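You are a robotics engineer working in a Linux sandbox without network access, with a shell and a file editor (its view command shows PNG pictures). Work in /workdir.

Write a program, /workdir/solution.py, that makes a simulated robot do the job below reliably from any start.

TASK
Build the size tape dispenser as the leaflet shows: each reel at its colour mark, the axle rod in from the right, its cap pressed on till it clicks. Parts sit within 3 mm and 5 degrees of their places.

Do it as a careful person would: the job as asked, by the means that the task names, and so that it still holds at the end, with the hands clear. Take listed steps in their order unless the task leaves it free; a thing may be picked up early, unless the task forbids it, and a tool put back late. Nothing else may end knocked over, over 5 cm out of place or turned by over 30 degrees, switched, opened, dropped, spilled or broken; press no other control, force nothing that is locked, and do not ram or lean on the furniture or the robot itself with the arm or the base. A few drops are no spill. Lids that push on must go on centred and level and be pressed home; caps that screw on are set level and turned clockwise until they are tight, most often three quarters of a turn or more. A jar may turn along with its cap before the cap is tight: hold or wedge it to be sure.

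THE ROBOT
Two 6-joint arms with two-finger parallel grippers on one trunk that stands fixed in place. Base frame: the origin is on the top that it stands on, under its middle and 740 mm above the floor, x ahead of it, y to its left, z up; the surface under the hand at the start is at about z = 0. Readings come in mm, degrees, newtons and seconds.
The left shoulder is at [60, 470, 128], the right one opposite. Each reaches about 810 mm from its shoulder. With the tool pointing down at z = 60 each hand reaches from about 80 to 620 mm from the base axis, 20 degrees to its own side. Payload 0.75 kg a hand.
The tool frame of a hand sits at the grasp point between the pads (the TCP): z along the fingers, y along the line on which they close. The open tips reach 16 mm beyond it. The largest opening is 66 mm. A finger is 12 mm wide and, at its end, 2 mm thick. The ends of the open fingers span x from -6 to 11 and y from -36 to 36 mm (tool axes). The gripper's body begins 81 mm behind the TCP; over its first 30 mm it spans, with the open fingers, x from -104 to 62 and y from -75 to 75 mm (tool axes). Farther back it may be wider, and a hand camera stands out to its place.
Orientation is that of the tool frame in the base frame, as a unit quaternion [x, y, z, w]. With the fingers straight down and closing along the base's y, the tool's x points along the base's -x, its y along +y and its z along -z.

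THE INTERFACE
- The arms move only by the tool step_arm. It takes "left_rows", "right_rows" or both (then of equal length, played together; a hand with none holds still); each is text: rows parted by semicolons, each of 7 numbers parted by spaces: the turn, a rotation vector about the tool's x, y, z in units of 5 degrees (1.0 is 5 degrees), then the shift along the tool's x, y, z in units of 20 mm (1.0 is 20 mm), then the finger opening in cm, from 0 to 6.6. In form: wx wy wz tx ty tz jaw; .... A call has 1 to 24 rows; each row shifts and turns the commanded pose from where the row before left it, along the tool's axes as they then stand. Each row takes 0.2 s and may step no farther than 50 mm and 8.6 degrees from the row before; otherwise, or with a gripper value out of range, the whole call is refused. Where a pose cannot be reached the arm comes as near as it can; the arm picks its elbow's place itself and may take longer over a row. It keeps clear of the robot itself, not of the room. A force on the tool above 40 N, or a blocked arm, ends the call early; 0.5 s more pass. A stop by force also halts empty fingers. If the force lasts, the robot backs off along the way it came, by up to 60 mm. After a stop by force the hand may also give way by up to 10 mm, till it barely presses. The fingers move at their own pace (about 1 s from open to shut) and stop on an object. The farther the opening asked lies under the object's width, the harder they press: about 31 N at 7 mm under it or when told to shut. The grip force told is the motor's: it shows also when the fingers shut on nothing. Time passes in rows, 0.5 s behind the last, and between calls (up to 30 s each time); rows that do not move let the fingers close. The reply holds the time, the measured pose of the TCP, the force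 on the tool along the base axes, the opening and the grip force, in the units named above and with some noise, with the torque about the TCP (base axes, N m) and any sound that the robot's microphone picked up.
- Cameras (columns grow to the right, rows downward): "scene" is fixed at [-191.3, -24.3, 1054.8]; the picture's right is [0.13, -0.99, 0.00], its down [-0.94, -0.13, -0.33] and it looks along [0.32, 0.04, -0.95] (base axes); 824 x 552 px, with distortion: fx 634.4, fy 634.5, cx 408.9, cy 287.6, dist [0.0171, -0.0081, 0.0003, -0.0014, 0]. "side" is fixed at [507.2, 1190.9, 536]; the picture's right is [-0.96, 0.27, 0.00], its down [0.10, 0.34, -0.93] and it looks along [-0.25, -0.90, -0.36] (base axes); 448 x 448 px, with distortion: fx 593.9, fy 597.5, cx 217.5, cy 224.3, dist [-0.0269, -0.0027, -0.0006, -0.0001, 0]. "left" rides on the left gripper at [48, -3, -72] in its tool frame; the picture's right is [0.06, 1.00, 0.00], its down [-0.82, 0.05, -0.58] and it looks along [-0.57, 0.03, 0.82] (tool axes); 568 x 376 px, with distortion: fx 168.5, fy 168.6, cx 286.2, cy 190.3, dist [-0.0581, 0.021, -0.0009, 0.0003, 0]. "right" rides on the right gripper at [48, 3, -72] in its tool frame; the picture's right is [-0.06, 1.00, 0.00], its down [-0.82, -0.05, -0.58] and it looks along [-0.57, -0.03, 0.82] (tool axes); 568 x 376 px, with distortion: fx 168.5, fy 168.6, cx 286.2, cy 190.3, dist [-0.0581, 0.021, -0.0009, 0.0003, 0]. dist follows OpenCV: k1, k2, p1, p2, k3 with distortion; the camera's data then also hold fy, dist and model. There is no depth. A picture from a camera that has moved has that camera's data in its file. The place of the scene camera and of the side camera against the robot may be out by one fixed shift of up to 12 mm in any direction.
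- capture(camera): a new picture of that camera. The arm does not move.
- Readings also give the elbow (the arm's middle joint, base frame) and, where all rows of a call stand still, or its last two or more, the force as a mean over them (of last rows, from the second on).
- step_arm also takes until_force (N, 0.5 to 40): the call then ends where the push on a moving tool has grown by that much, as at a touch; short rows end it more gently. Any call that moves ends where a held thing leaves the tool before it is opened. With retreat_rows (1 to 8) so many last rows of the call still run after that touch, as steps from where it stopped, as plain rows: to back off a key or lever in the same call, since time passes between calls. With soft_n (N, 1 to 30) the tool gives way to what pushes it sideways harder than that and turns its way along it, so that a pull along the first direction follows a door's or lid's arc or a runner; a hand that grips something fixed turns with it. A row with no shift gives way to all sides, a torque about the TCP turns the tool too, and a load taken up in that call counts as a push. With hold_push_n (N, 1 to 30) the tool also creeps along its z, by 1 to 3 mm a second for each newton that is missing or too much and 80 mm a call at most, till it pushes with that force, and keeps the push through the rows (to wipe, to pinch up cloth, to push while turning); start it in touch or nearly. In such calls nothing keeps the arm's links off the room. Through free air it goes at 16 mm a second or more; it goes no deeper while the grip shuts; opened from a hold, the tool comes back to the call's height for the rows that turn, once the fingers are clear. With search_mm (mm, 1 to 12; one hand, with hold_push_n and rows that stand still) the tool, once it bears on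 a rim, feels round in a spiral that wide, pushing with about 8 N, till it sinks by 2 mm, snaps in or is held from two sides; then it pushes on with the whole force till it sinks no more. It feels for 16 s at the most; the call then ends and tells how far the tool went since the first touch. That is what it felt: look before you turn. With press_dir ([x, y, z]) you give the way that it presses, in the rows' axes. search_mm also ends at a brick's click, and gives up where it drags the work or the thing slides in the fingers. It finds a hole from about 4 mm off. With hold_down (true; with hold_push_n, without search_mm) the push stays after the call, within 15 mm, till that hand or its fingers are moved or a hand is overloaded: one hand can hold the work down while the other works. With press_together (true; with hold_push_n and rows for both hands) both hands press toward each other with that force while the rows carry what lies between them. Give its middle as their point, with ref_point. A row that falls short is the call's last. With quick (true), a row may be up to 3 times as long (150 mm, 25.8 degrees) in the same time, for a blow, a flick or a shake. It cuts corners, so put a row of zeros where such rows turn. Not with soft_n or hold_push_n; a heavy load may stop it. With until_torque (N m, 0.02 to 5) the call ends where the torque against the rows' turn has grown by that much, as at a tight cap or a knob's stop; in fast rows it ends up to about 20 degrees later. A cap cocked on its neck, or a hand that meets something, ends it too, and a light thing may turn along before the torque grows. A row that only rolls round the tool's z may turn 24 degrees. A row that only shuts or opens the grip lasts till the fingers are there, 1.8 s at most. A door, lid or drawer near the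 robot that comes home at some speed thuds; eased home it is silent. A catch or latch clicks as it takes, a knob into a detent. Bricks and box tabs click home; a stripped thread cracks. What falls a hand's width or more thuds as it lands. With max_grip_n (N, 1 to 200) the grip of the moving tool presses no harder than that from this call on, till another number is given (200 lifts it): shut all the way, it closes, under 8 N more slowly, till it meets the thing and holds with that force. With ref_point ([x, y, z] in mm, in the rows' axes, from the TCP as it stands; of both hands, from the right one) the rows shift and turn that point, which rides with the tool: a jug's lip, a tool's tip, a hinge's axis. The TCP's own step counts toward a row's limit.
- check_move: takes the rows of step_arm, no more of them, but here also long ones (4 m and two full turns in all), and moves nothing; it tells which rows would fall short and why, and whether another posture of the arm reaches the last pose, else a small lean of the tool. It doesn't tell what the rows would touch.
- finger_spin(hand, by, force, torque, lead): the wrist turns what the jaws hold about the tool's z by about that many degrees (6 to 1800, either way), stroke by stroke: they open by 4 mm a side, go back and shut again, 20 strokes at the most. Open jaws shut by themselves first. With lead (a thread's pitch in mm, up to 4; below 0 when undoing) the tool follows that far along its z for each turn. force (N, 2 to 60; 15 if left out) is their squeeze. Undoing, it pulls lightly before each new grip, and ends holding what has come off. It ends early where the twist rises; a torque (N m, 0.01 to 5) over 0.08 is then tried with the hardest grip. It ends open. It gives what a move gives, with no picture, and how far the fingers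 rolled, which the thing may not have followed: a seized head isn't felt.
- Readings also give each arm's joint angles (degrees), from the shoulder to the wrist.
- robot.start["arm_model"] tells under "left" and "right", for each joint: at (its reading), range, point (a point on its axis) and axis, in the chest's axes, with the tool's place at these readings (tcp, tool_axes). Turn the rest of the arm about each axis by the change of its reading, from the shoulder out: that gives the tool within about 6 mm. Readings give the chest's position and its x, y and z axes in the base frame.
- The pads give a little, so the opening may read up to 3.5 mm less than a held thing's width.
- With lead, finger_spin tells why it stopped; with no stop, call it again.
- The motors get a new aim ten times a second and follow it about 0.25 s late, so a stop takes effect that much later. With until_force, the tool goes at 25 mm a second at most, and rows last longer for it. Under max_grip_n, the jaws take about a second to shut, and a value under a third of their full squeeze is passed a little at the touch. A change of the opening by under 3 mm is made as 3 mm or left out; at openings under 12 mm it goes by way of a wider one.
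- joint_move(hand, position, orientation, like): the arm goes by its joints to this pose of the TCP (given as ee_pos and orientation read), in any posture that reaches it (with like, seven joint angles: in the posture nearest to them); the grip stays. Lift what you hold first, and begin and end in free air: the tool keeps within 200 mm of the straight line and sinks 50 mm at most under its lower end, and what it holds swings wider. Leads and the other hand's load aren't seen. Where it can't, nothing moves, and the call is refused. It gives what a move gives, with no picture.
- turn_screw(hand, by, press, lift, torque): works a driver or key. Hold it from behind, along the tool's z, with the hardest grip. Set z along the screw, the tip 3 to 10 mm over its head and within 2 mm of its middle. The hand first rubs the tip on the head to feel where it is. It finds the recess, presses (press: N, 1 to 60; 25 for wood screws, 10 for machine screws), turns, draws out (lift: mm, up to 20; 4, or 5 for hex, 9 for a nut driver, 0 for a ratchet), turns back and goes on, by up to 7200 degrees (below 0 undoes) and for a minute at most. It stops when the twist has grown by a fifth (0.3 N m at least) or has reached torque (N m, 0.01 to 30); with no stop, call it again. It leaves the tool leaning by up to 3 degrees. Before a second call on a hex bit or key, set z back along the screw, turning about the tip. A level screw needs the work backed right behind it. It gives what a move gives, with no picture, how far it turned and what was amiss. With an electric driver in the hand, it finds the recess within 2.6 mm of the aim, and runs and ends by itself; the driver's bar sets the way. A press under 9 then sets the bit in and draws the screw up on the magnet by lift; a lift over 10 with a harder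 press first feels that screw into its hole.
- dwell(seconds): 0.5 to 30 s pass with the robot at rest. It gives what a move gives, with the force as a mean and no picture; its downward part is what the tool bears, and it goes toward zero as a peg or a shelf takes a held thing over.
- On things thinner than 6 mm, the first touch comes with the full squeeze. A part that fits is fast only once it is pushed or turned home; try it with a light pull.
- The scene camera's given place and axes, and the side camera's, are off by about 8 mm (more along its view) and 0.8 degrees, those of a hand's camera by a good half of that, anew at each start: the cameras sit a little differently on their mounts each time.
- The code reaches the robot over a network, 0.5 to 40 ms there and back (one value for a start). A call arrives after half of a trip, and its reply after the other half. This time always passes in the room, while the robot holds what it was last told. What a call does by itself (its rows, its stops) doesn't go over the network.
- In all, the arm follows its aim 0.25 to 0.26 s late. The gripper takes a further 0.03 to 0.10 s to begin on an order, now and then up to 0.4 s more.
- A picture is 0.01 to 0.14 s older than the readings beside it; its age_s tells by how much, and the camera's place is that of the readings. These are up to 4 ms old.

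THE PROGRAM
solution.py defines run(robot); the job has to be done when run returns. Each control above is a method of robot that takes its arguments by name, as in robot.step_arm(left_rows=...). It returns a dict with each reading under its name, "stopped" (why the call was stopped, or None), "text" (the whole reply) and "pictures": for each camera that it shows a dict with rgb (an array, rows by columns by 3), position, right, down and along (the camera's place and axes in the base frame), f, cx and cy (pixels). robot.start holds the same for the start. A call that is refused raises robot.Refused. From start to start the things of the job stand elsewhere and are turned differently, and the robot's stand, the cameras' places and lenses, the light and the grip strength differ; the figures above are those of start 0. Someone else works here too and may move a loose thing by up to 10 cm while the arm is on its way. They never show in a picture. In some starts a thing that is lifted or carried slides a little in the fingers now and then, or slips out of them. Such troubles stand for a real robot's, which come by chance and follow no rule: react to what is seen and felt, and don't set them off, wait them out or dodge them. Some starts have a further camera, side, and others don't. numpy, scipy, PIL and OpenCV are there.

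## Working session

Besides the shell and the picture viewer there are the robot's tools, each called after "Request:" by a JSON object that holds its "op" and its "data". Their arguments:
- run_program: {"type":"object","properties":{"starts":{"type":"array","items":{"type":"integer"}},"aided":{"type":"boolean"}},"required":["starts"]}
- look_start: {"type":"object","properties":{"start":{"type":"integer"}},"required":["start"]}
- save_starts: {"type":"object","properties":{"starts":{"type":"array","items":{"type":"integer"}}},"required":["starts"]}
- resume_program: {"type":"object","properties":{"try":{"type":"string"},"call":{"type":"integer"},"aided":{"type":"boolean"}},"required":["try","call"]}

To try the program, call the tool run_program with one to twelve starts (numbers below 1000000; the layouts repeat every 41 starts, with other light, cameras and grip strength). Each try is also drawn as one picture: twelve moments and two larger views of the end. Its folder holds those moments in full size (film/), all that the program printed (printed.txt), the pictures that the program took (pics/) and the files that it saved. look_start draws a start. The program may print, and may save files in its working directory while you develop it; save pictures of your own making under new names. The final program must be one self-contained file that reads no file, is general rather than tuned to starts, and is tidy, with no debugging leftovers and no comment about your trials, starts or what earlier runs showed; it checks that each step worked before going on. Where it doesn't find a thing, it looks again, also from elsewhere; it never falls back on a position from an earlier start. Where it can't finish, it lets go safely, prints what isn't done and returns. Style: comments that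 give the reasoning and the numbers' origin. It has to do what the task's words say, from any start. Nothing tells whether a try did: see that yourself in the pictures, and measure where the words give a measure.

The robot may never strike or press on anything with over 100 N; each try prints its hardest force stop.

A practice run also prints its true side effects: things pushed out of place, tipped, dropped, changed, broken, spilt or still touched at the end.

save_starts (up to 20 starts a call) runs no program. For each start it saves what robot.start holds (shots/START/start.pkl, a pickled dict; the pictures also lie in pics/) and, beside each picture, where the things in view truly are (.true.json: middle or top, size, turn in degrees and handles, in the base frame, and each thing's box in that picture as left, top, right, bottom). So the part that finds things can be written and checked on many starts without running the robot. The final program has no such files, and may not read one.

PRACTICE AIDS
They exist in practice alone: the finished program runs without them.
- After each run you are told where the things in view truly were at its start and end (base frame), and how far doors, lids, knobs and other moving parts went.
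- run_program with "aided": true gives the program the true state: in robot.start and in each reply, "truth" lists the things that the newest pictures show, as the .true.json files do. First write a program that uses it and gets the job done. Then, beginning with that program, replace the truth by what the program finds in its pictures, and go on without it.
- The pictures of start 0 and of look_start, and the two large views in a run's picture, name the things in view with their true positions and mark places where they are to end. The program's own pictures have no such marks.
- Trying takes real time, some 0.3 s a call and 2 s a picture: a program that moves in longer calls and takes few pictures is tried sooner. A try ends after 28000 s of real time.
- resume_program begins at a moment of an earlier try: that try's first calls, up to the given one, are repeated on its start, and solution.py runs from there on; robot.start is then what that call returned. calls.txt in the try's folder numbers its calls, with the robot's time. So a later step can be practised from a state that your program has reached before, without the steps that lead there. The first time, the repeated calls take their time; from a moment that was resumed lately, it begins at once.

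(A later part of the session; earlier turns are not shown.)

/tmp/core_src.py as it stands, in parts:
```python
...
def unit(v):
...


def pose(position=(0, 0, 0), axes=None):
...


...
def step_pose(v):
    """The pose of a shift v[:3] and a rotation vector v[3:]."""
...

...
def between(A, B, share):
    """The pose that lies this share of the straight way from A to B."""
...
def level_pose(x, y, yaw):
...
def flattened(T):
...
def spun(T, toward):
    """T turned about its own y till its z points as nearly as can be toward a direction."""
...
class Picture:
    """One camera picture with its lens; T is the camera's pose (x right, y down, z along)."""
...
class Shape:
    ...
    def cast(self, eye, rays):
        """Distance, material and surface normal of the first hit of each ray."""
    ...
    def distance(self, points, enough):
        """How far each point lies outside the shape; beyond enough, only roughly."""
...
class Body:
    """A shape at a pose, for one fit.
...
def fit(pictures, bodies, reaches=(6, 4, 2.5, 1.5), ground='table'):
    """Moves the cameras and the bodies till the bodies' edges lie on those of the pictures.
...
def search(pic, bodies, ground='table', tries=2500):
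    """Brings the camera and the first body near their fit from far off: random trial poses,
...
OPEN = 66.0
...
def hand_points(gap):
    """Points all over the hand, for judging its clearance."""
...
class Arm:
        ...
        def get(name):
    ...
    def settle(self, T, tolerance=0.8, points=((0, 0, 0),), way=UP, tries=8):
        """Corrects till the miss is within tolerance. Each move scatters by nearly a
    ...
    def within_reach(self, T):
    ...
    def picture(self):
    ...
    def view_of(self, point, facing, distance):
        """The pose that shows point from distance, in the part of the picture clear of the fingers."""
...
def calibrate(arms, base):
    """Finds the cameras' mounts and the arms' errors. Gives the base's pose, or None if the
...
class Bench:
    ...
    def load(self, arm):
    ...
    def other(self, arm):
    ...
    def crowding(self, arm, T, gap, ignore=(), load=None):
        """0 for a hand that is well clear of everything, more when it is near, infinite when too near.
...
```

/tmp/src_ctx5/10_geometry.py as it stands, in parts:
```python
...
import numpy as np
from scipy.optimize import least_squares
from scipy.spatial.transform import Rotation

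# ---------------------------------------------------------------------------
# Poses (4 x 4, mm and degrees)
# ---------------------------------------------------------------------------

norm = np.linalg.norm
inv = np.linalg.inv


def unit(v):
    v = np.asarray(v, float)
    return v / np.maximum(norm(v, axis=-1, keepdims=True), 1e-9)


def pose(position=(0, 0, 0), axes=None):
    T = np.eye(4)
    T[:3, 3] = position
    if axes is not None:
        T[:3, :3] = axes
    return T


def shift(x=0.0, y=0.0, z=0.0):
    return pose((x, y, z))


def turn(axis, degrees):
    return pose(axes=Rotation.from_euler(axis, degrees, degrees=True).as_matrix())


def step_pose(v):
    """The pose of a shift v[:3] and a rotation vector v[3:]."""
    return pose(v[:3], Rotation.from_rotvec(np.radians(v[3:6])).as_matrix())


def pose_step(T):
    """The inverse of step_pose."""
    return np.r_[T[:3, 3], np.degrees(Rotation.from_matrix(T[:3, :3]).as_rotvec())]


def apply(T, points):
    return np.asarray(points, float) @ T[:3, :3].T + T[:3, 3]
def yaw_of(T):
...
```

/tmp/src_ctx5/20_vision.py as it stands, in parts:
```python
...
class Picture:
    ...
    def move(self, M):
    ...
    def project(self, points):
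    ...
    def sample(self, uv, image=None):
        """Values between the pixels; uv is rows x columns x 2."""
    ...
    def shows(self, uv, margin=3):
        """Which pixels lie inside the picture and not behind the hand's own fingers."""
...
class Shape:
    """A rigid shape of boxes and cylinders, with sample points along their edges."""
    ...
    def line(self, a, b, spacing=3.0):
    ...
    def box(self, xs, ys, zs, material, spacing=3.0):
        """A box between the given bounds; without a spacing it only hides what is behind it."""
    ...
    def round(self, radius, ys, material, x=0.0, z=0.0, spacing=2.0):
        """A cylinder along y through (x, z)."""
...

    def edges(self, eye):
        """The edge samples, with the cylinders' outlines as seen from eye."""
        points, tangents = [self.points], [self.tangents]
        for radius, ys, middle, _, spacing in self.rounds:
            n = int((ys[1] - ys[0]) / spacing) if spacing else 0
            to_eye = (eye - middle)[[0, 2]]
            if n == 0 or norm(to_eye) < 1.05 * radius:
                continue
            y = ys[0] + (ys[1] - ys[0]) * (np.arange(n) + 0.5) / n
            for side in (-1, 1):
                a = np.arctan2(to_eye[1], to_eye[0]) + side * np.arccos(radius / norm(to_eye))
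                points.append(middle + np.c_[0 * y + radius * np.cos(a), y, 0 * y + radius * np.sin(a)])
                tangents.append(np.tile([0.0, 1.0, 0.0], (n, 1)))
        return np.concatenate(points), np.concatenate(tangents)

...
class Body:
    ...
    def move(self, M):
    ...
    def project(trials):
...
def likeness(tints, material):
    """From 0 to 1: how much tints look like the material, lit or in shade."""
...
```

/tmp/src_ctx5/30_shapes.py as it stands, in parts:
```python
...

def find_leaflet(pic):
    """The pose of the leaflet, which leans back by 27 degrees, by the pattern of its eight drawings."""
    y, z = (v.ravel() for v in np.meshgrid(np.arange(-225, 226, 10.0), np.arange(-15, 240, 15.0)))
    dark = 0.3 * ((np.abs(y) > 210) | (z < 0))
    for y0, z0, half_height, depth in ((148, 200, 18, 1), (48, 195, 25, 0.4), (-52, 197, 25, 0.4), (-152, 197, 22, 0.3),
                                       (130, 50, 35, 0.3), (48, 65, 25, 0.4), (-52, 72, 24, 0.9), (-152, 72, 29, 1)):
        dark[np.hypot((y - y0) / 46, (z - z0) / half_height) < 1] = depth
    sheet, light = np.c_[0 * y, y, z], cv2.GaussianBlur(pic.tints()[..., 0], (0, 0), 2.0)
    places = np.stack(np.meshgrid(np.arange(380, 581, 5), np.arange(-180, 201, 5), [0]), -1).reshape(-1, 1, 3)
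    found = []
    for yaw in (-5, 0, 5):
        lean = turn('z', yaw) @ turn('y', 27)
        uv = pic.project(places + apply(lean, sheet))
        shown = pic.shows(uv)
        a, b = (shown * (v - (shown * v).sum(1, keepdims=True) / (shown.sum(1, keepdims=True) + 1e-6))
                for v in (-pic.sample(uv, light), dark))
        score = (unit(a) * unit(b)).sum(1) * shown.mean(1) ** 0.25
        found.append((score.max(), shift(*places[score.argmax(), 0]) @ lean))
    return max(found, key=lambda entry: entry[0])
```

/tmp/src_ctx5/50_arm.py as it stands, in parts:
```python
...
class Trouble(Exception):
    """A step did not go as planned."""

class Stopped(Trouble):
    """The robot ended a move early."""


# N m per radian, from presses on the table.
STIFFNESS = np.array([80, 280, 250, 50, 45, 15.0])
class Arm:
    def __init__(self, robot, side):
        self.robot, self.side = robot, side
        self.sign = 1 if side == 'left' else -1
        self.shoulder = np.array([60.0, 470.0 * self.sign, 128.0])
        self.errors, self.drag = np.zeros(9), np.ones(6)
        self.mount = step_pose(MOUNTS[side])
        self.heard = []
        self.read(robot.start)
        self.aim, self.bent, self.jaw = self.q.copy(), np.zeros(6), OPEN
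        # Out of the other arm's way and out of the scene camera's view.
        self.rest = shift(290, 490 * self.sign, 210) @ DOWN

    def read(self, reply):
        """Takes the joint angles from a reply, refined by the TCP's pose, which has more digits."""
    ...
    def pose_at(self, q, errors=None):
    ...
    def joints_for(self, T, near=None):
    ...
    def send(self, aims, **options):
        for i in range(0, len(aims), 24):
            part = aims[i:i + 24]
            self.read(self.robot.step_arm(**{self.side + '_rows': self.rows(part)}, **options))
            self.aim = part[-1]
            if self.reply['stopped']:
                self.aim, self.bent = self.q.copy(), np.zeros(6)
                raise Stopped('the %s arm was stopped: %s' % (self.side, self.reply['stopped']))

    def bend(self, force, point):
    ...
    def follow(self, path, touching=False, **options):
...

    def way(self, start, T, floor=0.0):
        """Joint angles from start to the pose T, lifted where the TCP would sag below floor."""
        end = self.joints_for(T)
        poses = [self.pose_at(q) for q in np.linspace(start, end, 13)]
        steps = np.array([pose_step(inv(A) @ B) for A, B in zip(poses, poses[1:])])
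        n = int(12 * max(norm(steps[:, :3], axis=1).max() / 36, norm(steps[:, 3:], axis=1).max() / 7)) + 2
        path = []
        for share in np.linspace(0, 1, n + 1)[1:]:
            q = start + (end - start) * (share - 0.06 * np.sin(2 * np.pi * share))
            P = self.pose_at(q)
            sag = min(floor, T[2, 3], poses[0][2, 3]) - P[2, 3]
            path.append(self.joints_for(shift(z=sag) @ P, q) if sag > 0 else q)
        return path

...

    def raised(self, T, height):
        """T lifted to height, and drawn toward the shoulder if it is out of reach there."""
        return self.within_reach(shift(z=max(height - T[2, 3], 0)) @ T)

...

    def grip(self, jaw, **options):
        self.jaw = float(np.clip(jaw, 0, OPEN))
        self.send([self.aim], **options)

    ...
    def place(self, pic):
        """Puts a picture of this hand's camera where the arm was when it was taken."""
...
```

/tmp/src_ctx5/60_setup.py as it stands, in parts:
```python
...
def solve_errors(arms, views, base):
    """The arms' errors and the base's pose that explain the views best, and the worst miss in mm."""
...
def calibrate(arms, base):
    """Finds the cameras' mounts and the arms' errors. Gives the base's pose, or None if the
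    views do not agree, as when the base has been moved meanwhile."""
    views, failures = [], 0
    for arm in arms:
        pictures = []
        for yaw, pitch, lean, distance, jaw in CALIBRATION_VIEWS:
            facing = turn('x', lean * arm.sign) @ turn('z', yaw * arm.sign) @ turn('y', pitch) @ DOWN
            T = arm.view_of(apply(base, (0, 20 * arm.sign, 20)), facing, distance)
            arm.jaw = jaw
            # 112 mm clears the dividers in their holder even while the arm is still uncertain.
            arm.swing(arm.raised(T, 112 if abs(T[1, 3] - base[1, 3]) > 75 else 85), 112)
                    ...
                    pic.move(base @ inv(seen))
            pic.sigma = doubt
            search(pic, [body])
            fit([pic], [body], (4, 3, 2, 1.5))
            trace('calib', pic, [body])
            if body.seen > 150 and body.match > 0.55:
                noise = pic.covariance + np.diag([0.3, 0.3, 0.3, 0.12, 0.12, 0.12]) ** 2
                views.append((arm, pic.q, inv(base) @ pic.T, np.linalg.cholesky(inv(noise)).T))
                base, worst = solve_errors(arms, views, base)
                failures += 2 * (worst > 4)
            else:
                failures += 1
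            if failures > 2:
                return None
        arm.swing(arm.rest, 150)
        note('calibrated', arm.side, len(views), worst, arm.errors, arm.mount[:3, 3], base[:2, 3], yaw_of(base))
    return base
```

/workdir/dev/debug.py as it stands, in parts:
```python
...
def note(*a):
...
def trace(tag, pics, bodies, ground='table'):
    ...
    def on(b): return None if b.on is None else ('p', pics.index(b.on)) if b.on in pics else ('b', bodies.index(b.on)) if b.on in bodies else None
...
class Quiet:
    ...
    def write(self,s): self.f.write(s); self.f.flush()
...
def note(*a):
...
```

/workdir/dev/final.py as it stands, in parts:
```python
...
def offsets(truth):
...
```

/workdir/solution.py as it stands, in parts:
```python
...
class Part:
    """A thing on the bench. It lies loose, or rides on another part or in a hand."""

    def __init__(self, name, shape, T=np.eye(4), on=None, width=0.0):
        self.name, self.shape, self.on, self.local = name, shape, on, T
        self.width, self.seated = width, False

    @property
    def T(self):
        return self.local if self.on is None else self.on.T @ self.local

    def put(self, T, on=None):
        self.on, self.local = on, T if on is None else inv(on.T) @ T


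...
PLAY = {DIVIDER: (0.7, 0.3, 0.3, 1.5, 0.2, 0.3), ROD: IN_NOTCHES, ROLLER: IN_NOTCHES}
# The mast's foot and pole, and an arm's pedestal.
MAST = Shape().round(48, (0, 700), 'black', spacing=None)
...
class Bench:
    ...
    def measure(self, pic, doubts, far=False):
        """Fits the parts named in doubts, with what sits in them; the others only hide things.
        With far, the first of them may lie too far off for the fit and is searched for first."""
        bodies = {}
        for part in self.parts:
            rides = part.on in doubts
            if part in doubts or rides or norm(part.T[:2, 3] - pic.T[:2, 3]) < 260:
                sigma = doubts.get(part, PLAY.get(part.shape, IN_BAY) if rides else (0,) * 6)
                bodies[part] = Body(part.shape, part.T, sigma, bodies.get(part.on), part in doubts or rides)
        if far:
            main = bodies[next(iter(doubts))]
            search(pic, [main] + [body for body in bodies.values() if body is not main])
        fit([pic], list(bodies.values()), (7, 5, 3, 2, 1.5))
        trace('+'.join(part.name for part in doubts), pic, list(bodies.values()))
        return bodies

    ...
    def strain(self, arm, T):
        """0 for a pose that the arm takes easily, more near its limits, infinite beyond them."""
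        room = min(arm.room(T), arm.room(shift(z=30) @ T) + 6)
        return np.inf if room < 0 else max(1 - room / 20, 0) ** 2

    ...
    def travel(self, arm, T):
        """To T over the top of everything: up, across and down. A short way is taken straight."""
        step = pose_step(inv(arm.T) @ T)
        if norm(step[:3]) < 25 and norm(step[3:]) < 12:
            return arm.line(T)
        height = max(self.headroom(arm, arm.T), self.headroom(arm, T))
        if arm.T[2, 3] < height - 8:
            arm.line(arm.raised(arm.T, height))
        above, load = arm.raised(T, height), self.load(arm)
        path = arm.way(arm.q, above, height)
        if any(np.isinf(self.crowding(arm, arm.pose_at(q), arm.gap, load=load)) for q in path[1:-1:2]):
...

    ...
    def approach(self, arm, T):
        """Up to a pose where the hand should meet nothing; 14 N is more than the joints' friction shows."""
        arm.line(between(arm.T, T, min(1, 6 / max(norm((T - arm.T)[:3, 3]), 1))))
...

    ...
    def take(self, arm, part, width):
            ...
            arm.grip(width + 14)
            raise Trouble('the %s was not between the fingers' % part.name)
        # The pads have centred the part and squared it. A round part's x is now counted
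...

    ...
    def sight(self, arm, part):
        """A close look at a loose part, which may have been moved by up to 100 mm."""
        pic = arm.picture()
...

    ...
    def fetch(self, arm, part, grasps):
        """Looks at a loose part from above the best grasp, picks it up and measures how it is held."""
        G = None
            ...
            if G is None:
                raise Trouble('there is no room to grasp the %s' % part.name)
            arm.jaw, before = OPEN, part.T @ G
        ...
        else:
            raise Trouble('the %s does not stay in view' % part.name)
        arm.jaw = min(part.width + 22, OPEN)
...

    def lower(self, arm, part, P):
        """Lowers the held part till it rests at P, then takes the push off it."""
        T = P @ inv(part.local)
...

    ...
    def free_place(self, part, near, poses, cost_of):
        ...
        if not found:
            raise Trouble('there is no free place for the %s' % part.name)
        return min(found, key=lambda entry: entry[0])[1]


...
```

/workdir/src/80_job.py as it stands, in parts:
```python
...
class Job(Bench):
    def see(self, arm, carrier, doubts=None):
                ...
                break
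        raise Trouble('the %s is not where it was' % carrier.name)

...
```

```bash
cd /workdir/dev && python - <<'EOF'
import pickle,glob
from final import offsets
last=None
for n in range(20,82):
    t=pickle.load(open('/workdir/runs/026_start0/tr/%03d.pkl'%n,'rb'))
    o=offsets(t['truth'])
    s=' '.join('(%g %g %d/%d)'%r for r in o['divider'] if -100<r[1]<-30 and r[2]<60)
    if s!=last: print(n,t['tag'],s)
    last=s
EOF
sed -n '/checkpoint survey/,/^\[154 /p' ../runs/026_start0/log.txt | tr -s ' ' | cut -c1-170; python tv.py 026_start0 33 34
```

```text
20 calib 
30 base+divider (4.6 -84.4 53/7)
34 base+divider (4.6 -84.4 53/7) (3.1 -41.5 48/0)
[95 177s] checkpoint survey
[99 187s] #28 holder+divider HOL206/83 DIV156/95 DIV167/92 DIV150/94 DIV132/90 DIV120/90
[103 194s] took divider 5.10
[110 202s] #29 base+divider BAS722/86 DIV71/33
[110 202s] off 1.80 [-1.02 0.81 20.38 0.65 0.3 -0.04]
[117 209s] miss 0.52 [-0.48 -0.45 10.26 0.29 0.3 -0.04] [-2.08 -0.74 7.69 0.17 0.56 -0.17]
[118 211s] down [-3.87 -1.23 5.13 -0.24 0.36 -0.2 ] [ 1.3 -6.4 13.4]
[123 215s] #30 base+divider BAS807/87 DIV82/58
[123 215s] seated [-1.6 0.09 -1.09 -0.51 -1.07 0.11] [1.35 0.45 1.79 0.84 1.28 0.32]
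[123 215s] checkpoint div
[127 221s] #31 holder+divider HOL295/82 DIV67/98 DIV168/96 DIV175/89 DIV161/86
[131 226s] took divider 5.10
[138 235s] #32 base+divider BAS603/86 DIV154/20 DIV86/38
[138 235s] off 3.92 [ 2.48 -1.02 27.08 0.57 -0.06 -0.27]
[144 240s] #33 base+divider BAS612/88 DIV149/22 DIV87/37
[144 240s] off 1.19 [ 0.42 -0.34 22.14 -0.27 0.06 0.2 ]
[148 244s] miss 0.57 [-0.37 -0.29 10.16 -0.08 0.02 -0.05] [-0.81 0.82 6.94 0.03 0.21 0.33]
[149 245s] down [-0.47 0.71 -0.13 -0.09 0.17 0.45] [ 1.9 -2.7 9.2]
[154 249s] #34 base+divider BAS643/86 DIV135/22 DIV109/83
```

```bash
cd /workdir/dev && python tv.py 026_start0 29 30 -f
```

```text
(no output)
```

View /workdir/v/a.png

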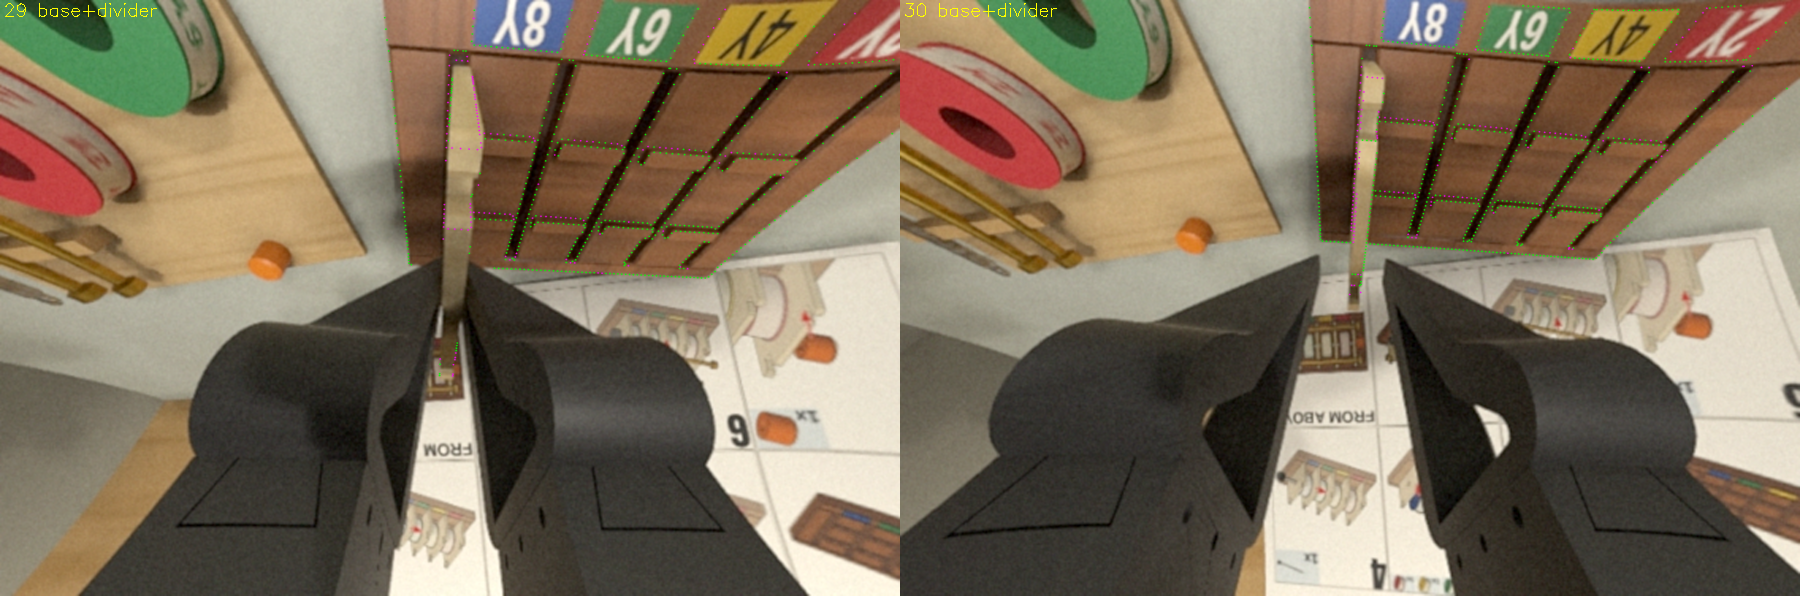

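```bash
cd /workdir && python - <<'EOF'
import re
s=open('src/30_shapes.py').read()
tail=s[s.index('def find_leaflet'):]
head='''

# ---------------------------------------------------------------------------
# The parts, as measured in close pictures. In each part's own axes y runs along
# the dispenser (to the left), x away from the colour marks and z up.
# ---------------------------------------------------------------------------

COLOURS = ('red', 'yellow', 'green', 'blue')
SLOTS = (-84, -42, 0, 42, 84)           # y of the base's slots, and of the holder's
BAYS = (63, 21, -21, -63)               # y of the colour marks and their reels
RESTS = (-115, -77, -39)                # y of the rod and the rollers on the board
AXLE_X, AXLE_Z = 4.0, 50.4              # the line of the dividers' holes, in the base's axes
FACE = 87.0                             # y of the outer dividers' outer faces, either way
NOTCHES, NOTCH_Z = (41, -33), 77.2      # where the rollers lie
KNOB, TIP = -42.0, 146.0                # y of the face of the rod's knob, and of its tip
KNOB_END = KNOB - 17.9


def spans(start, cuts, half_width, end):
    """What is left between start and end when a gap is cut about each of cuts."""
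    return np.r_[start, np.add.outer(cuts, [-half_width, half_width]).ravel(), end].reshape(-1, 2)


def make_base(colours):
    """Five slots between two rims, and for each reel a colour mark and a pair of ribs."""
    floor, deck, rim, chamfer = 10.5, 20.9, 22.0, 0.2
    x0, x1, whole = AXLE_X - 51.3, AXLE_X + 51.3, (-110, 110)
    s = Shape().box((-64, 64), whole, (0, floor - 0.1), 'walnut')
    s.box((-64, x0 - chamfer), whole, (floor, rim), 'walnut').box((x1 + chamfer, 64), whole, (floor, rim), 'walnut')
    s.box((x0 - chamfer, x0), whole, (floor, deck), 'walnut', None)
    s.box((x1, x1 + chamfer), whole, (floor, deck), 'walnut', None)
    for y0, y1 in spans(-110, SLOTS, 3.3, 110):
        s.box((x0, x1), (y0, y1), (floor, deck - chamfer), 'walnut', None)
        s.box((x0, x1), (y0 + chamfer * (y0 > -110), y1 - chamfer * (y1 < 110)), (deck - chamfer, deck), 'walnut', None)
    for y in whole:
        s.line((x0, y, deck), (x1, y, deck))
    for y in SLOTS:
        s.box((x0, x1), (y - 3.3, y + 3.3), (floor - 0.1, deck - chamfer), 'groove')
    for colour, y in zip(colours, BAYS):
        s.box((-62.6, -49.3), (y - 16.5, y + 16.5), (rim, rim + 0.02), colour, 2.0)
        for x in (AXLE_X - 20.65, AXLE_X + 20.65):
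            s.box((x - 3.25, x + 3.25), (y - 14.9, y + 14.9), (deck, 27), 'walnut')
    return s


def make_divider():
    """About the middle of its countersunk hole; two notches in its top."""
    faces, notch_floor, top, chamfer = (-3, 3), 22.9, 35.0, 2.1
    s = Shape().box((-50, 50), faces, (-40, notch_floor), 'ply', 2.0)
    for x0, x1 in spans(-50, (-37, 37), 4.35, 50):
        s.box((x0, x1), faces, (notch_floor, top - chamfer), 'ply', None)
        s.box((x0 + chamfer, x1 - chamfer), faces, (top - chamfer, top), 'ply', None)
        for y in faces:
            s.line((x0 + chamfer, y, top), (x1 - chamfer, y, top), 2.0)
            for x in (x0, x1):
                s.line((x, y, notch_floor), (x, y, top - chamfer), 2.0)
        for x in (x0, x1):
            s.line((x, -3, top - chamfer), (x, 3, top - chamfer), 1.5)
    return s.round(6.15, (-3.02, 3.02), 'hole')


def make_holder():
    """A plate with two slotted rails, in which the dividers stand at first."""
    s = Shape().box((-55, 55), (-110, 110), (0, 5), 'rack')
    for ys in spans(-105, SLOTS, 3.3, 105):
        for x in (-30, 30):
            s.box((x - 6.15, x + 6.15), ys, (5, 18.3), 'rack')
    return s


def make_board():
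    """With two notched rests for the rollers and the rod."""
    s = Shape().box((-114.8, 114.8), (-139.6, 139.6), (0, 8), 'board', 4.0)
    for ys in spans(-133.6, RESTS, 5, -21):
        for x in (-60, 60):
            s.box((x - 4.8, x + 4.8), ys, (8, 26), 'board')
    return s


def make_reel(colour):
    s = Shape().round(28, (-12, -10.05), colour).round(28, (10.05, 12), colour)
    return s.round(26.7, (-10.05, 10.05), 'tape').round(10.8, (-12.02, 12.02), 'hole')


def make_cap():
    """Its opening faces -y; its closed end is chamfered."""
    s = Shape().round(10.95, (-10, 8), 'orange', spacing=1.2).round(9, (8, 10), 'orange', spacing=None)
    return s.round(9, (10, 10.02), 'orange', spacing=1.2)


def make_rod():
    """About the point where it is gripped, just clear of the rest that it lies on."""
    s = Shape().round(12, (KNOB_END, KNOB), 'knob', spacing=1.5)
    return s.round(3.9, (KNOB, TIP - 11), 'steel').round(2.5, (TIP - 11, TIP), 'steel')


def make_roller():
    s = Shape().round(7.8, (-99.9, -90.3), 'brass').round(7.8, (90.3, 99.9), 'brass')
    return s.round(3.9, (-90.3, 90.3), 'brass')


BASE, DIVIDER, HOLDER, BOARD = make_base(COLOURS), make_divider(), make_holder(), make_board()
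CAP, ROD, ROLLER = make_cap(), make_rod(), make_roller()
REELS = {colour: make_reel(colour) for colour in COLOURS}
# The room that the leaflet (A3) and its stand take up, about the middle of its lower edge,
# with 8 mm more for the doubt in its place.
LEAFLET = Shape().box((-8, 170), (-218, 218), (-8, 305), 'table', None)
LYING = turn('x', 90)       # a reel or the cap with its axis upright


def read_marks(pictures):
    """The colours of the marks from left to right, from pictures placed in the base's axes."""
    # Beside the lettering, at both ends of each mark.
    points = np.array([[(x, y + side, 22) for x in (-59, -56, -53) for side in (-14, 14)] for y in BAYS], float)
    votes = 0
    for pic in pictures:
        uv = pic.project(points)
        tints = pic.sample(uv, pic.tints())
        votes = votes + np.array([(likeness(tints, colour) * pic.shows(uv)).sum(1) for colour in COLOURS])
    return [COLOURS[i] for i in linear_sum_assignment(-votes.T)[1]]


'''
open('src/30_shapes.py','w').write(head+tail)

g=open('src/10_geometry.py').read()
g=g.replace('from scipy.optimize import least_squares','from scipy.optimize import least_squares, linear_sum_assignment')
open('src/10_geometry.py','w').write(g)

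v=open('src/20_vision.py').read()
v=v.replace('''    def edges(self, eye):''','''    def join(self, other, offset):
        """Adds the solids of another shape, shifted by offset."""
        self.points = np.r_[self.points, other.points + offset]
        self.boxes += [(bounds + offset, material) for bounds, material in other.boxes]
        self.rounds += [(radius, ys + offset[1], middle + offset * [1, 0, 1], material, None)
                        for radius, ys, middle, material, _ in other.rounds]

    def edges(self, eye):''')
open('src/20_vision.py','w').write(v)

a=open('src/50_arm.py').read()
a=a.replace('''        self.heard = []
''','''        self.heard, self.least_gap = [], 0.0
''')
a=a.replace('''                raise Stopped('the %s arm was stopped: %s' % (self.side, self.reply['stopped']))
''','''                raise Trouble('the %s arm was stopped: %s' % (self.side, self.reply['stopped']))
            if self.gap < self.least_gap:
                raise Trouble('the %s hand has lost its load' % self.side)
''')
a=a.replace('''class Stopped(Trouble):
    """The robot ended a move early."""


''','')
old=a[a.index('    def way(self'):a.index('    def raised(')]
new='''    def way(self, start, T, floor, points=((0, 0, 0),)):
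        """Joint angles from start to the pose T, lifted where one of the points (tool axes)
        would sag below floor: on such a way the hand tilts, and a long load dips."""
        def lowest(P):
            return apply(P, points)[:, 2].min()

        end = self.joints_for(T)
        poses = [self.pose_at(q) for q in np.linspace(start, end, 13)]
        steps = np.array([pose_step(inv(A) @ B) for A, B in zip(poses, poses[1:])])
        n = int(12 * max(norm(steps[:, :3], axis=1).max() / 36, norm(steps[:, 3:], axis=1).max() / 7)) + 2
        floor, path = min(floor, lowest(T), lowest(poses[0])), []
        for share in np.linspace(0, 1, n + 1)[1:]:
            q = start + (end - start) * (share - 0.06 * np.sin(2 * np.pi * share))
            P = self.pose_at(q)
            path.append(self.joints_for(shift(z=floor - lowest(P)) @ P, q) if lowest(P) < floor else q)
        return path

    def swing(self, T, floor):
        self.follow(self.way(self.q, T, floor))

'''
a=a.replace(old,new)
a=a.replace('''        self.jaw = float(np.clip(jaw, 0, OPEN))
        self.send([self.aim], **options)''','''        self.jaw, self.least_gap = float(np.clip(jaw, 0, OPEN)), 0.0
        self.send([self.aim])''').replace('def grip(self, jaw, **options):','def grip(self, jaw):')
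open('src/50_arm.py','w').write(a)

c=open('src/60_setup.py').read()
c=c.replace('''    """Finds the cameras' mounts and the arms' errors. Gives the base's pose, or None if the
    views do not agree, as when the base has been moved meanwhile."""
    views, failures = [], 0''','''    """Finds the cameras' mounts and the arms' errors. Gives the base's pose and its marks' colours."""
    views, marks, failures = [], [], 0''')
c=c.replace('''                base, worst = solve_errors(arms, views, base)
''','''                marks.append(pic)
                pic.move(inv(base))
                base, worst = solve_errors(arms, views, base)
''')
c=c.replace('''                return None
''','''                raise Trouble('the views of the base do not agree, as if it had been moved')
''')
c=c.replace('''yaw_of(base))
    return base''','''yaw_of(base))
    return base, read_marks(marks)''')
open('src/60_setup.py','w').write(c)
EOF
grep -n "Stopped" src/*.py
```

```text
src/80_job.py:328:            raise Stopped('the hands were stopped: %s' % reply['stopped'])
```

```bash
cd /workdir && cat > src/70_bench.py <<'EOF'


# ---------------------------------------------------------------------------
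# The bench: where the parts are, how to see them and how to move among them
# ---------------------------------------------------------------------------

class Part:
    """A thing on the bench. It lies loose, or rides on another part or in a hand."""

    def __init__(self, name, shape, T=np.eye(4), on=None, width=0.0):
        self.name, self.shape, self.on, self.local, self.width = name, shape, on, T, width
        self.lost, self.missed_at = False, []

    @property
    def T(self):
        return self.local if self.on is None else self.on.T @ self.local

    @property
    def flat(self):
        """Whether its y is upright: a reel or the cap on end, a divider on its face."""
        return abs(self.T[2, 1]) > 0.7

    def put(self, T, on=None):
        self.on, self.local, self.lost = on, T if on is None else inv(on.T) @ T, False

    def lose(self):
        self.put(self.T)
        self.lost = True
        self.missed_at.append(self.T[:2, 3])


# How far a pose may be off before a look (mm and degrees, along and about its own axes).
ON_TABLE = (3, 3, 1.5, 0.5, 0.5, 2)
LOOSE = (4, 4, 4, 7, 0, 7)
IN_HAND = (0.4, 3, 3, 5, 0, 1)
IN_BAY = (0.5, 1, 0.5, 0.5, 0, 0.5)
IN_NOTCHES = (0.4, 3, 0.4, 0.2, 0, 0.2)
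PLAY = {DIVIDER: (0.7, 0.3, 0.3, 1.5, 0.2, 0.3), ROD: IN_NOTCHES, ROLLER: IN_NOTCHES}
# The mast's foot and pole, and an arm's pedestal.
MAST = Shape().round(48, (0, 700), 'black', spacing=None)
PEDESTAL = Shape().round(112, (0, 25), 'black', spacing=None).round(75, (0, 170), 'black', spacing=None)
OVERHEAD = 102          # clears the dividers in the base (85 mm), with room for the arm's sag
# The middles of the patches in which the hands' cameras search the table.
PATCHES = [(x, y) for x in (130, 340, 550) for y in (-330, -110, 110, 330)]


def best_of(options):
    """Of (cost, ...) entries the cheapest."""
    return min(options, key=lambda option: option[0])


class Bench:
    def __init__(self, robot):
        self.robot = robot
        self.left, self.right = self.arms = [Arm(robot, 'left'), Arm(robot, 'right')]
        # Nothing has been seen yet; these places only say on which side the search begins.
        self.base = Part('base', BASE, shift(300, 0))
        self.holder, self.board = Part('holder', HOLDER, shift(300, 290)), Part('board', BOARD, shift(320, -300))
        self.reels = {c: Part(c + ' reel', REELS[c], self.board.T @ LYING, width=55) for c in COLOURS}
        self.cap = Part('cap', CAP, self.board.T @ LYING, width=22)
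        self.dividers = [Part('divider', DIVIDER, shift(0, y, 45), self.holder, 6) for y in SLOTS]
        self.rod = Part('rod', ROD, shift(-43, RESTS[0], 26) @ turn('z', -90), self.board, 8)
        self.rollers = [Part('roller', ROLLER, shift(0, y, 26) @ turn('z', -90), self.board, 8) for y in RESTS[:0:-1]]
        self.parts = [self.base, self.holder, self.board, *self.dividers, *self.reels.values(),
                      self.rod, self.cap, *self.rollers]
        for part in self.parts:
            part.lost = part.on is None
        self.leaflet = Part('leaflet', LEAFLET)
        self.fixtures = [self.leaflet, Part('mast', MAST, LYING)]
        self.fixtures += [Part('pedestal', PEDESTAL, shift(*arm.shoulder[:2]) @ LYING) for arm in self.arms]
        self.scene_error, self.colours = np.eye(4), None

    def load(self, arm):
        return next((part for part in self.parts if part.on is arm), None)

    def other(self, arm):
        return self.arms[arm is self.left]

    def obstacles(self, but=()):
        return [part for part in self.parts + self.fixtures if not part.lost and part not in but]

    def resting(self, part, T):
        """T moved up or down till the part rests on the table or, if only with its edge, on the board."""
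        points = apply(T, part.shape.points)
        on_board = BOARD.distance(apply(inv(self.board.T), points * [1, 1, 0] + [0, 0, 4]), 10) < 1
        return shift(z=(8 * on_board - points[:, 2]).max()) @ T

    # ----- finding -----

    def scene(self):
        pic = Picture(self.robot.capture(camera='scene')['pictures']['scene'])
        pic.move(self.scene_error)
        return pic

    def outlines(self, part, x, y):
        """What to look for about (x, y): shape, pose, the height of most of it and its turns."""
        T = level_pose(x, y, yaw_of(part.T))
        if part is self.board:
            return [(BOARD, T, 8, range(-24, 25, 3))]
        if part in (self.base, self.holder):
            riders, whole = [other for other in self.parts if other.on is part], Shape()
            whole.join(part.shape, np.zeros(3))
            for rider in riders:
                whole.join(rider.shape, rider.local[:3, 3])
            return [(whole, T, 45 if riders else 21, range(-44, 45, 4))]
        if part.shape in (ROD, ROLLER):
            lies = [(T, range(0, 360 if part is self.rod else 180, 3))]
        elif part.shape is DIVIDER:
            lies = [(T @ LYING, range(0, 360, 6))]
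        else:
            # One that has gone missing may have rolled over.
            lies = [(T @ LYING, (0,))] * bool(part.flat or part.missed_at)
            lies += [(T, range(0, 180, 15))] * bool(part.missed_at or not part.flat)
        lies = [(self.resting(part, P), yaws) for P, yaws in lies]
        return [(part.shape, P, 1.5 * P[2, 3], yaws) for P, yaws in lies]

    def behind_leaflet(self, eye, point):
        T = inv(self.leaflet.T)
        return LEAFLET.cast(apply(T, eye), unit(point - eye)[None] @ T[:3, :3].T)[0][0] < norm(point - eye)

    def spot(self, pic, part, about, radius, cell, least):
        """Looks for a part by its colours. Not to be taken for it: the leaflet's drawings, its twin,
        what lies beyond the table's back edge, and what a closer look has already ruled out."""
        twins = [other.T[:2, 3] for other in self.obstacles([part]) if other.shape is part.shape]
        found = [(-least, None)]
        for shape, T, level, yaws in self.outlines(part, *about):
            for score, P in spot(pic, shape, T, level, radius, yaws, cell, 5):
                xy = P[:2, 3]
                if xy[0] < 660 and not self.behind_leaflet(pic.T[:3, 3], P[:3, 3]) \
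                        and all(norm(xy - twin) > 12 for twin in twins):
                    found.append((-score + 0.1 * sum(norm(xy - old) < 20 for old in part.missed_at), P))
        note('spot', part.name, [(round(-s, 2), T[:2, 3].round(), round(yaw_of(T))) for s, T in sorted(found[1:], key=lambda f: f[0])[:3]])
        P = best_of(found)[1]
        if P is not None:
            part.put(P if part in (self.base, self.holder, self.board) else self.resting(part, P))
        return P is not None

    def seek(self, part, scene):
        """Looks for a lost part in the scene picture, then with the hands' cameras, patch by patch."""
        last, (cell, least) = part.T[:2, 3], (2.5, 0.28) if part.width else (3.5, 0.18)
        if self.spot(scene, part, last, 260, cell, least) or self.spot(scene, part, (320, 0), 540, cell, least):
            return
        for x, y in sorted(PATCHES, key=lambda patch: norm(patch - last)):
            arm, point = self.arms[y < 0], np.array([x, y, 10.0])
            views = [arm.view_of(point, turn('z', yaw) @ turn('y', pitch) @ DOWN, 270)
                     for pitch in (0, -25) for yaw in (0, 45, -45, 90, -90)]
            cost, T = best_of([(self.effort(arm, [T], OPEN, load=self.load(arm)), T) for T in views
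                               if not self.behind_leaflet((T @ arm.mount)[:3, 3], point)] + [(np.inf, None)])
            if cost < np.inf:
                self.use(arm)
                self.travel(arm, T)
                if self.spot(arm.picture(), part, (x, y), 170, cell, least):
                    return

    def survey(self):
        """Parks the arms and finds what is lost. The first time, the arms are calibrated at the base."""
        if self.colours is None:
            for arm in self.arms:
                arm.jaw = OPEN
                arm.line(arm.raised(arm.T, 150))
                arm.swing(arm.rest, 150)
            self.base.lost, scene = True, self.scene()
            self.leaflet.put(find_leaflet(scene))
            self.seek(self.base, scene)
            if self.base.lost:
                raise Trouble('the base is nowhere to be seen')
            base, self.colours = calibrate(self.arms, self.base.T)
            note('marks', self.colours)
            if self.colours != list(COLOURS):
                self.base.shape = make_base(self.colours)
            # The hands now know the base's place better than the scene camera, whose own is corrected by it.
            if self.spot(self.scene(), self.base, base[:2, 3], 30, 3, 0.25):
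                self.scene_error = shift(*(base - self.base.T)[:2, 3])
                self.leaflet.put(self.scene_error @ self.leaflet.T)
            self.base.put(base)
        for arm in self.arms:
            self.park(arm)
        scene = self.scene()
        for part in self.parts:
            if part.lost:
                self.seek(part, scene)

    # ----- measuring -----

    def measure(self, pic, doubts, far=False):
        """Fits the parts named in doubts, with what sits in them; the others only hide things.
        With far, the first of them may lie too far off for the fit and is searched for first."""
        bodies = {}
        for part in self.parts:
            rides = part.on in doubts
            if part in doubts or rides or not part.lost and norm(part.T[:2, 3] - pic.T[:2, 3]) < 260:
                sigma = doubts.get(part, PLAY.get(part.shape, IN_BAY) if rides else (0,) * 6)
                bodies[part] = Body(part.shape, part.T, sigma, bodies.get(part.on), part in doubts or rides)
        if far:
            main = bodies[next(iter(doubts))]
            search(pic, [main] + [body for body in bodies.values() if body is not main])
        fit([pic], list(bodies.values()), (7, 5, 3, 2, 1.5))
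        trace('+'.join(part.name for part in doubts), pic, list(bodies.values()))
        return bodies

    def accept(self, pic, part, body, doubt):
        """Takes a part's fitted pose if the picture bears it out. After a poor fit it is sought
        more widely: it may have slid in the fingers, or sit askew."""
        if body.match < 0.55:
            other = self.measure(pic, {part: np.multiply(doubt, 2.5)}, far=True)[part]
            if other.match > max(0.6, body.match + 0.15) and other.seen > 0.6 * body.seen:
                note('wider', part.name, pose_step(inv(body.T) @ other.T))
                body = other
        note('fit', part.name, round(body.match, 2), pose_step(inv(part.T) @ body.T))
        if body.match > 0.4:
            part.put(body.T, part.on)
        return body.match > 0.4

    def see(self, arm, carrier, part=None, doubt=None):
        """A close look at the base, the holder or the board. Tells whether the part, which sits
        in it or is held over it, could be measured as well."""
        pic, before = arm.picture(), flattened(carrier.T)

        def trial(T, far):
            """The share of the edges in view that are not found, and the fit."""
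            carrier.put(T)
            doubts = {carrier: np.multiply(ON_TABLE, 2.5 if far else 1), **({part: doubt} if part else {})}
            bodies = self.measure(pic, doubts, far)
            own = [body for other, body in bodies.items() if carrier in (other, other.on)]
            return 1 - sum(b.match * b.seen for b in own) / (sum(b.seen for b in own) + 10), bodies

        # A true fit finds about three edges in four. One that is a whole bay off still finds
        # up to three in five, so a fit as poor as that has to beat those to either side.
        missing, bodies = trial(before, False)
        if missing > 0.38:
            missing, bodies = best_of([(missing, bodies), trial(before, True)])
        if missing > 0.52 or missing > 0.38 and any(trial(before @ shift(y=y), True)[0] < missing for y in (-42, 42)):
            carrier.put(before)
            carrier.lost = True
            raise Trouble('the %s is not where it was' % carrier.name)
        carrier.put(bodies[carrier].T)
        return part is not None and self.accept(pic, part, bodies[part], doubt)

    def look_at(self, pic, part, doubt):
        return self.accept(pic, part, self.measure(pic, {part: doubt})[part], doubt)

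    def sight(self, arm, part):
        """A close look at a loose part, which may have been moved by up to 100 mm."""
        pic, doubt = arm.picture(), LOOSE
        if self.spot(pic, part, part.T[:2, 3], 125, 2, 0.2):
            bodies = self.measure(pic, {part: doubt, self.board: ON_TABLE})
            board = bodies[self.board]
            if board.match > 0.55 and board.match * board.seen > 60:
                self.board.put(flattened(board.T))
            if self.accept(pic, part, bodies[part], doubt):
                return
        part.lose()
        raise Trouble('the %s is not where it was' % part.name)

    # ----- moving -----

    def gaps(self, arm, T, gap, ignore=(), load=None):
        """The room (mm) that a hand at T has to spare from the table and from each obstacle.
        The fingers' ends may come within 2.5 mm; the rest, whose place is less sure, within 7."""
        points = hand_points(gap)
        margins = np.where(points[:, 2] > -25, 2.5, 7.0)
        if load is not None:
            points = np.r_[points, apply(load.local, load.shape.points[::5])]
            margins = np.r_[margins, np.zeros(len(points) - len(margins))]
        points = apply(T, points)
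        return np.array([(points[:, 2] - margins).min()] + [
            (part.shape.distance(apply(inv(part.T), points), 30) - margins).min()
            for part in self.obstacles(ignore) if part.on is not arm])

    def strain(self, arm, T):
        """0 for a pose that the arm takes easily, more near its limits, infinite beyond them."""
        room = min(arm.room(T), arm.room(shift(z=30) @ T) + 6)
        return np.inf if room < 0 else max(1 - room / 20, 0) ** 2

    def effort(self, arm, poses, gap, ignore=(), load=None):
        """The cost of taking these poses one after another: strain, twist of the wrist and crowding."""
        cost = sum(self.strain(arm, T) for T in poses)
        if cost == np.inf:
            return cost
        q = np.array([arm.joints_for(T) for T in poses])
        gaps = np.concatenate([self.gaps(arm, T, gap, ignore, load) for T in poses])
        if np.abs(np.diff(q, axis=0)).max(initial=0) > 80 or gaps.min() < 0:
            return np.inf
        return cost + 0.15 * norm(q[0, [3, 5]] / 120) ** 2 + (np.maximum(1 - gaps / 16, 0) ** 2).sum()

    def travel(self, arm, T):
        """To T over the top of everything: up, across and down. A short way is taken straight."""
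        step = pose_step(inv(arm.T) @ T)
        if norm(step[:3]) < 25 and norm(step[3:]) < 12:
            return arm.line(T)
        points, load = hand_points(arm.gap), self.load(arm)
        if load is not None:
            points = np.r_[points, apply(load.local, load.shape.points[::5])]
        height = OVERHEAD - min((points @ P[2, :3]).min() for P in (arm.T, T))
        if arm.T[2, 3] < height - 8:
            arm.line(arm.raised(arm.T, height))
        above = arm.raised(T, height)
        # The leaflet and the mast are too tall to pass over; the way may have to lead between them.
        halfway, ways = pose(axes=between(arm.T, above, 0.5)[:3, :3]), []
        vias = [shift(x, y * arm.sign, height + 30) @ facing
                for facing in (halfway, DOWN) for x, y in ((290, 290), (220, 200), (330, 420))]
        for stops in [[]] + [[via] for via in vias if arm.room(via) > 0]:
            path = [arm.q]
            for stop in stops + [above]:
                path += arm.way(path[-1], stop, OVERHEAD, points)
            spare = [self.gaps(arm, arm.pose_at(q), arm.gap, load=load).min() for q in path]
            ways.append((-min(spare), path[1:]))
            if min(spare) > min(spare[0] - 2, spare[-1] - 2, 3):
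                break
        if len(ways) > 1: note('detour', [round(-w[0]) for w in ways])  #dev
        arm.follow(best_of(ways)[1])
        if T[2, 3] < height:
            arm.line(T)

    def park(self, arm):
        if norm((arm.T - arm.rest)[:3, 3]) > 30:
            self.travel(arm, arm.rest)

    def use(self, arm):
        """Gets the other arm out of this one's way."""
        self.park(self.other(arm))

    def approach(self, arm, T):
        """Up to a pose where the hand should meet nothing; 14 N is more than the joints' friction shows."""
        arm.line(between(arm.T, T, min(1, 6 / max(norm((T - arm.T)[:3, 3]), 1))))
        arm.line(T, 12, until_force=14)

    def lift(self, arm, height, pace=10):
        arm.line(arm.within_reach(shift(z=height) @ arm.T), pace)

    # ----- picking up and setting down -----

    def take(self, arm, part, T):
        """Brings the open fingers down to T, closes them and checks that they hold the part."""
        self.approach(arm, shift(z=3) @ T)
        arm.settle(T, 0.9)
        arm.grip(0)
        note('took', part.name, arm.gap)
        if not part.width - 5 < arm.gap < part.width + 3:
            arm.grip(max(arm.gap, part.width) + 14)
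            raise Trouble('the %s was not between the fingers' % part.name)
        # The pads have centred the part and squared it. A round part's x is now counted
        # along the closing line, so that its z points toward the hand.
        local, k = inv(arm.T) @ part.T, 1
        if part.shape is not DIVIDER:
            across = np.cross(local[:3, 1], (0, 1, 0))
            local, k = spun(local, across * -np.sign(across[2] + 1e-9)), 0
        squaring = step_pose(np.r_[0, 0, 0, np.degrees(np.cross(local[:3, k], (0, np.sign(local[1, k]), 0)))])
        part.on, part.local = arm, pose(local[:3, 3] * [1, 0, 1], (squaring @ local)[:3, :3])
        arm.least_gap, part.missed_at = part.width / 2, []

    def choose(self, arm, part, grasps, at=None):
        """Of the grasps (cost, tool pose in the part's axes) the best, with its whole cost."""
        if at is None:
            # Where the arm reads high, the part and the table under it both seem to lie low.
            at = max(part.T, self.resting(part, part.T), key=lambda T: T[2, 3])
        best = np.inf, None
        for cost, G in grasps:
            if cost < best[0]:
                best = best_of([best, (cost + self.effort(arm, [at @ G], min(part.width + 22, OPEN), [part]), G)])
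        return best

    def fetch(self, arm, part, grasps):
        """Looks at a loose part from above the best grasp, picks it up and measures how it is held."""
        self.use(arm)
        G = None
        for _ in range(5):
            if G is None or self.choose(arm, part, [(0, G)])[1] is None:
                G = self.choose(arm, part, grasps)[1]
            if G is None:
                raise Trouble('there is no room to grasp the %s' % part.name)
            arm.jaw, before = OPEN, part.T @ G
            self.travel(arm, arm.within_reach(shift(z=50) @ before))
            self.sight(arm, part)
            # The look may have given the part's own axes another turn; the grasp stays as it was in the room.
            G = min(grasps, key=lambda grasp: norm(pose_step(inv(before) @ part.T @ grasp[1])[3:]))[1]
            if norm((part.T @ G - before)[:3, 3]) < 15 and self.choose(arm, part, [(0, G)])[1] is not None:
                break
        else:
            raise Trouble('the %s does not stay in view' % part.name)
        arm.jaw = min(part.width + 22, OPEN)
        arm.line(arm.within_reach(shift(z=42) @ part.T @ G))
        self.take(arm, part, part.T @ G)
        self.lift(arm, 35)
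        self.look_at(arm.picture(), part, IN_HAND)

    def lower(self, arm, part, P):
        """Lowers the held part till it rests at P, then takes the push off it."""
        T = P @ inv(part.local)
        self.approach(arm, shift(z=7) @ T)
        arm.settle(shift(z=4) @ T, 1.0, [part.local[:3, 3]])
        arm.line(shift(z=-2) @ T, 3, touching=True)
        note('lowered', pose_step(inv(P) @ part.T), arm.force)
        arm.line(arm.T, touching=True)

    def set_down(self, arm, part, near, facings, then=lambda P: 0.0):
        """Sets the held part on the bare table, turned like one of facings, and opens the fingers.
        then(P) is the cost of what is to be done with it there."""
        # The grid keeps between the mast and the leaflet and inside the arms' pedestals.
        grid = np.array([(x, y, 10.0) for x in range(110, 421, 25) for y in range(-450, 451, 25)])
        for other in self.obstacles([part]):
            grid = grid[other.shape.distance(apply(inv(other.T), grid), 60) > 48]
        places = []
        for x, y, _ in sorted(grid, key=lambda p: norm(p[:2] - near)):
            poses = [self.resting(part, shift(x, y) @ facing) for facing in facings]
            # A grasp that was possible on the table is not to be ruled out by its nearness to the table.
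            costs = [self.effort(arm, [shift(z=4) @ P @ inv(part.local)], OPEN, load=part) for P in poses]
            for i in np.argsort(costs)[:3]:
                cost = costs[i] + (then(poses[i]) if costs[i] < np.inf else 0)
                if cost < np.inf:
                    places.append((cost + norm(np.subtract((x, y), near)) / 400, poses[i]))
            if len(places) > 14:
                break
        if not places:
            raise Trouble('there is no free place for the %s' % part.name)
        P = best_of(places)[1]
        self.use(arm)
        self.travel(arm, arm.within_reach(shift(z=30) @ P @ inv(part.local)))
        self.look_at(arm.picture(), part, IN_HAND)
        self.lower(arm, part, P)
        arm.grip(part.width + 22)
        part.put(pose(np.r_[part.T[:2, 3], P[2, 3]], P[:3, :3]))
EOF
python - <<'EOF'
s=open('/workdir/src/30_shapes.py').read()
s=s.replace("    return max(found, key=lambda entry: entry[0])\n","    return max(found, key=lambda entry: entry[0])[1]\n")
open('/workdir/src/30_shapes.py','w').write(s)
EOF
```

```text
(no output)
```

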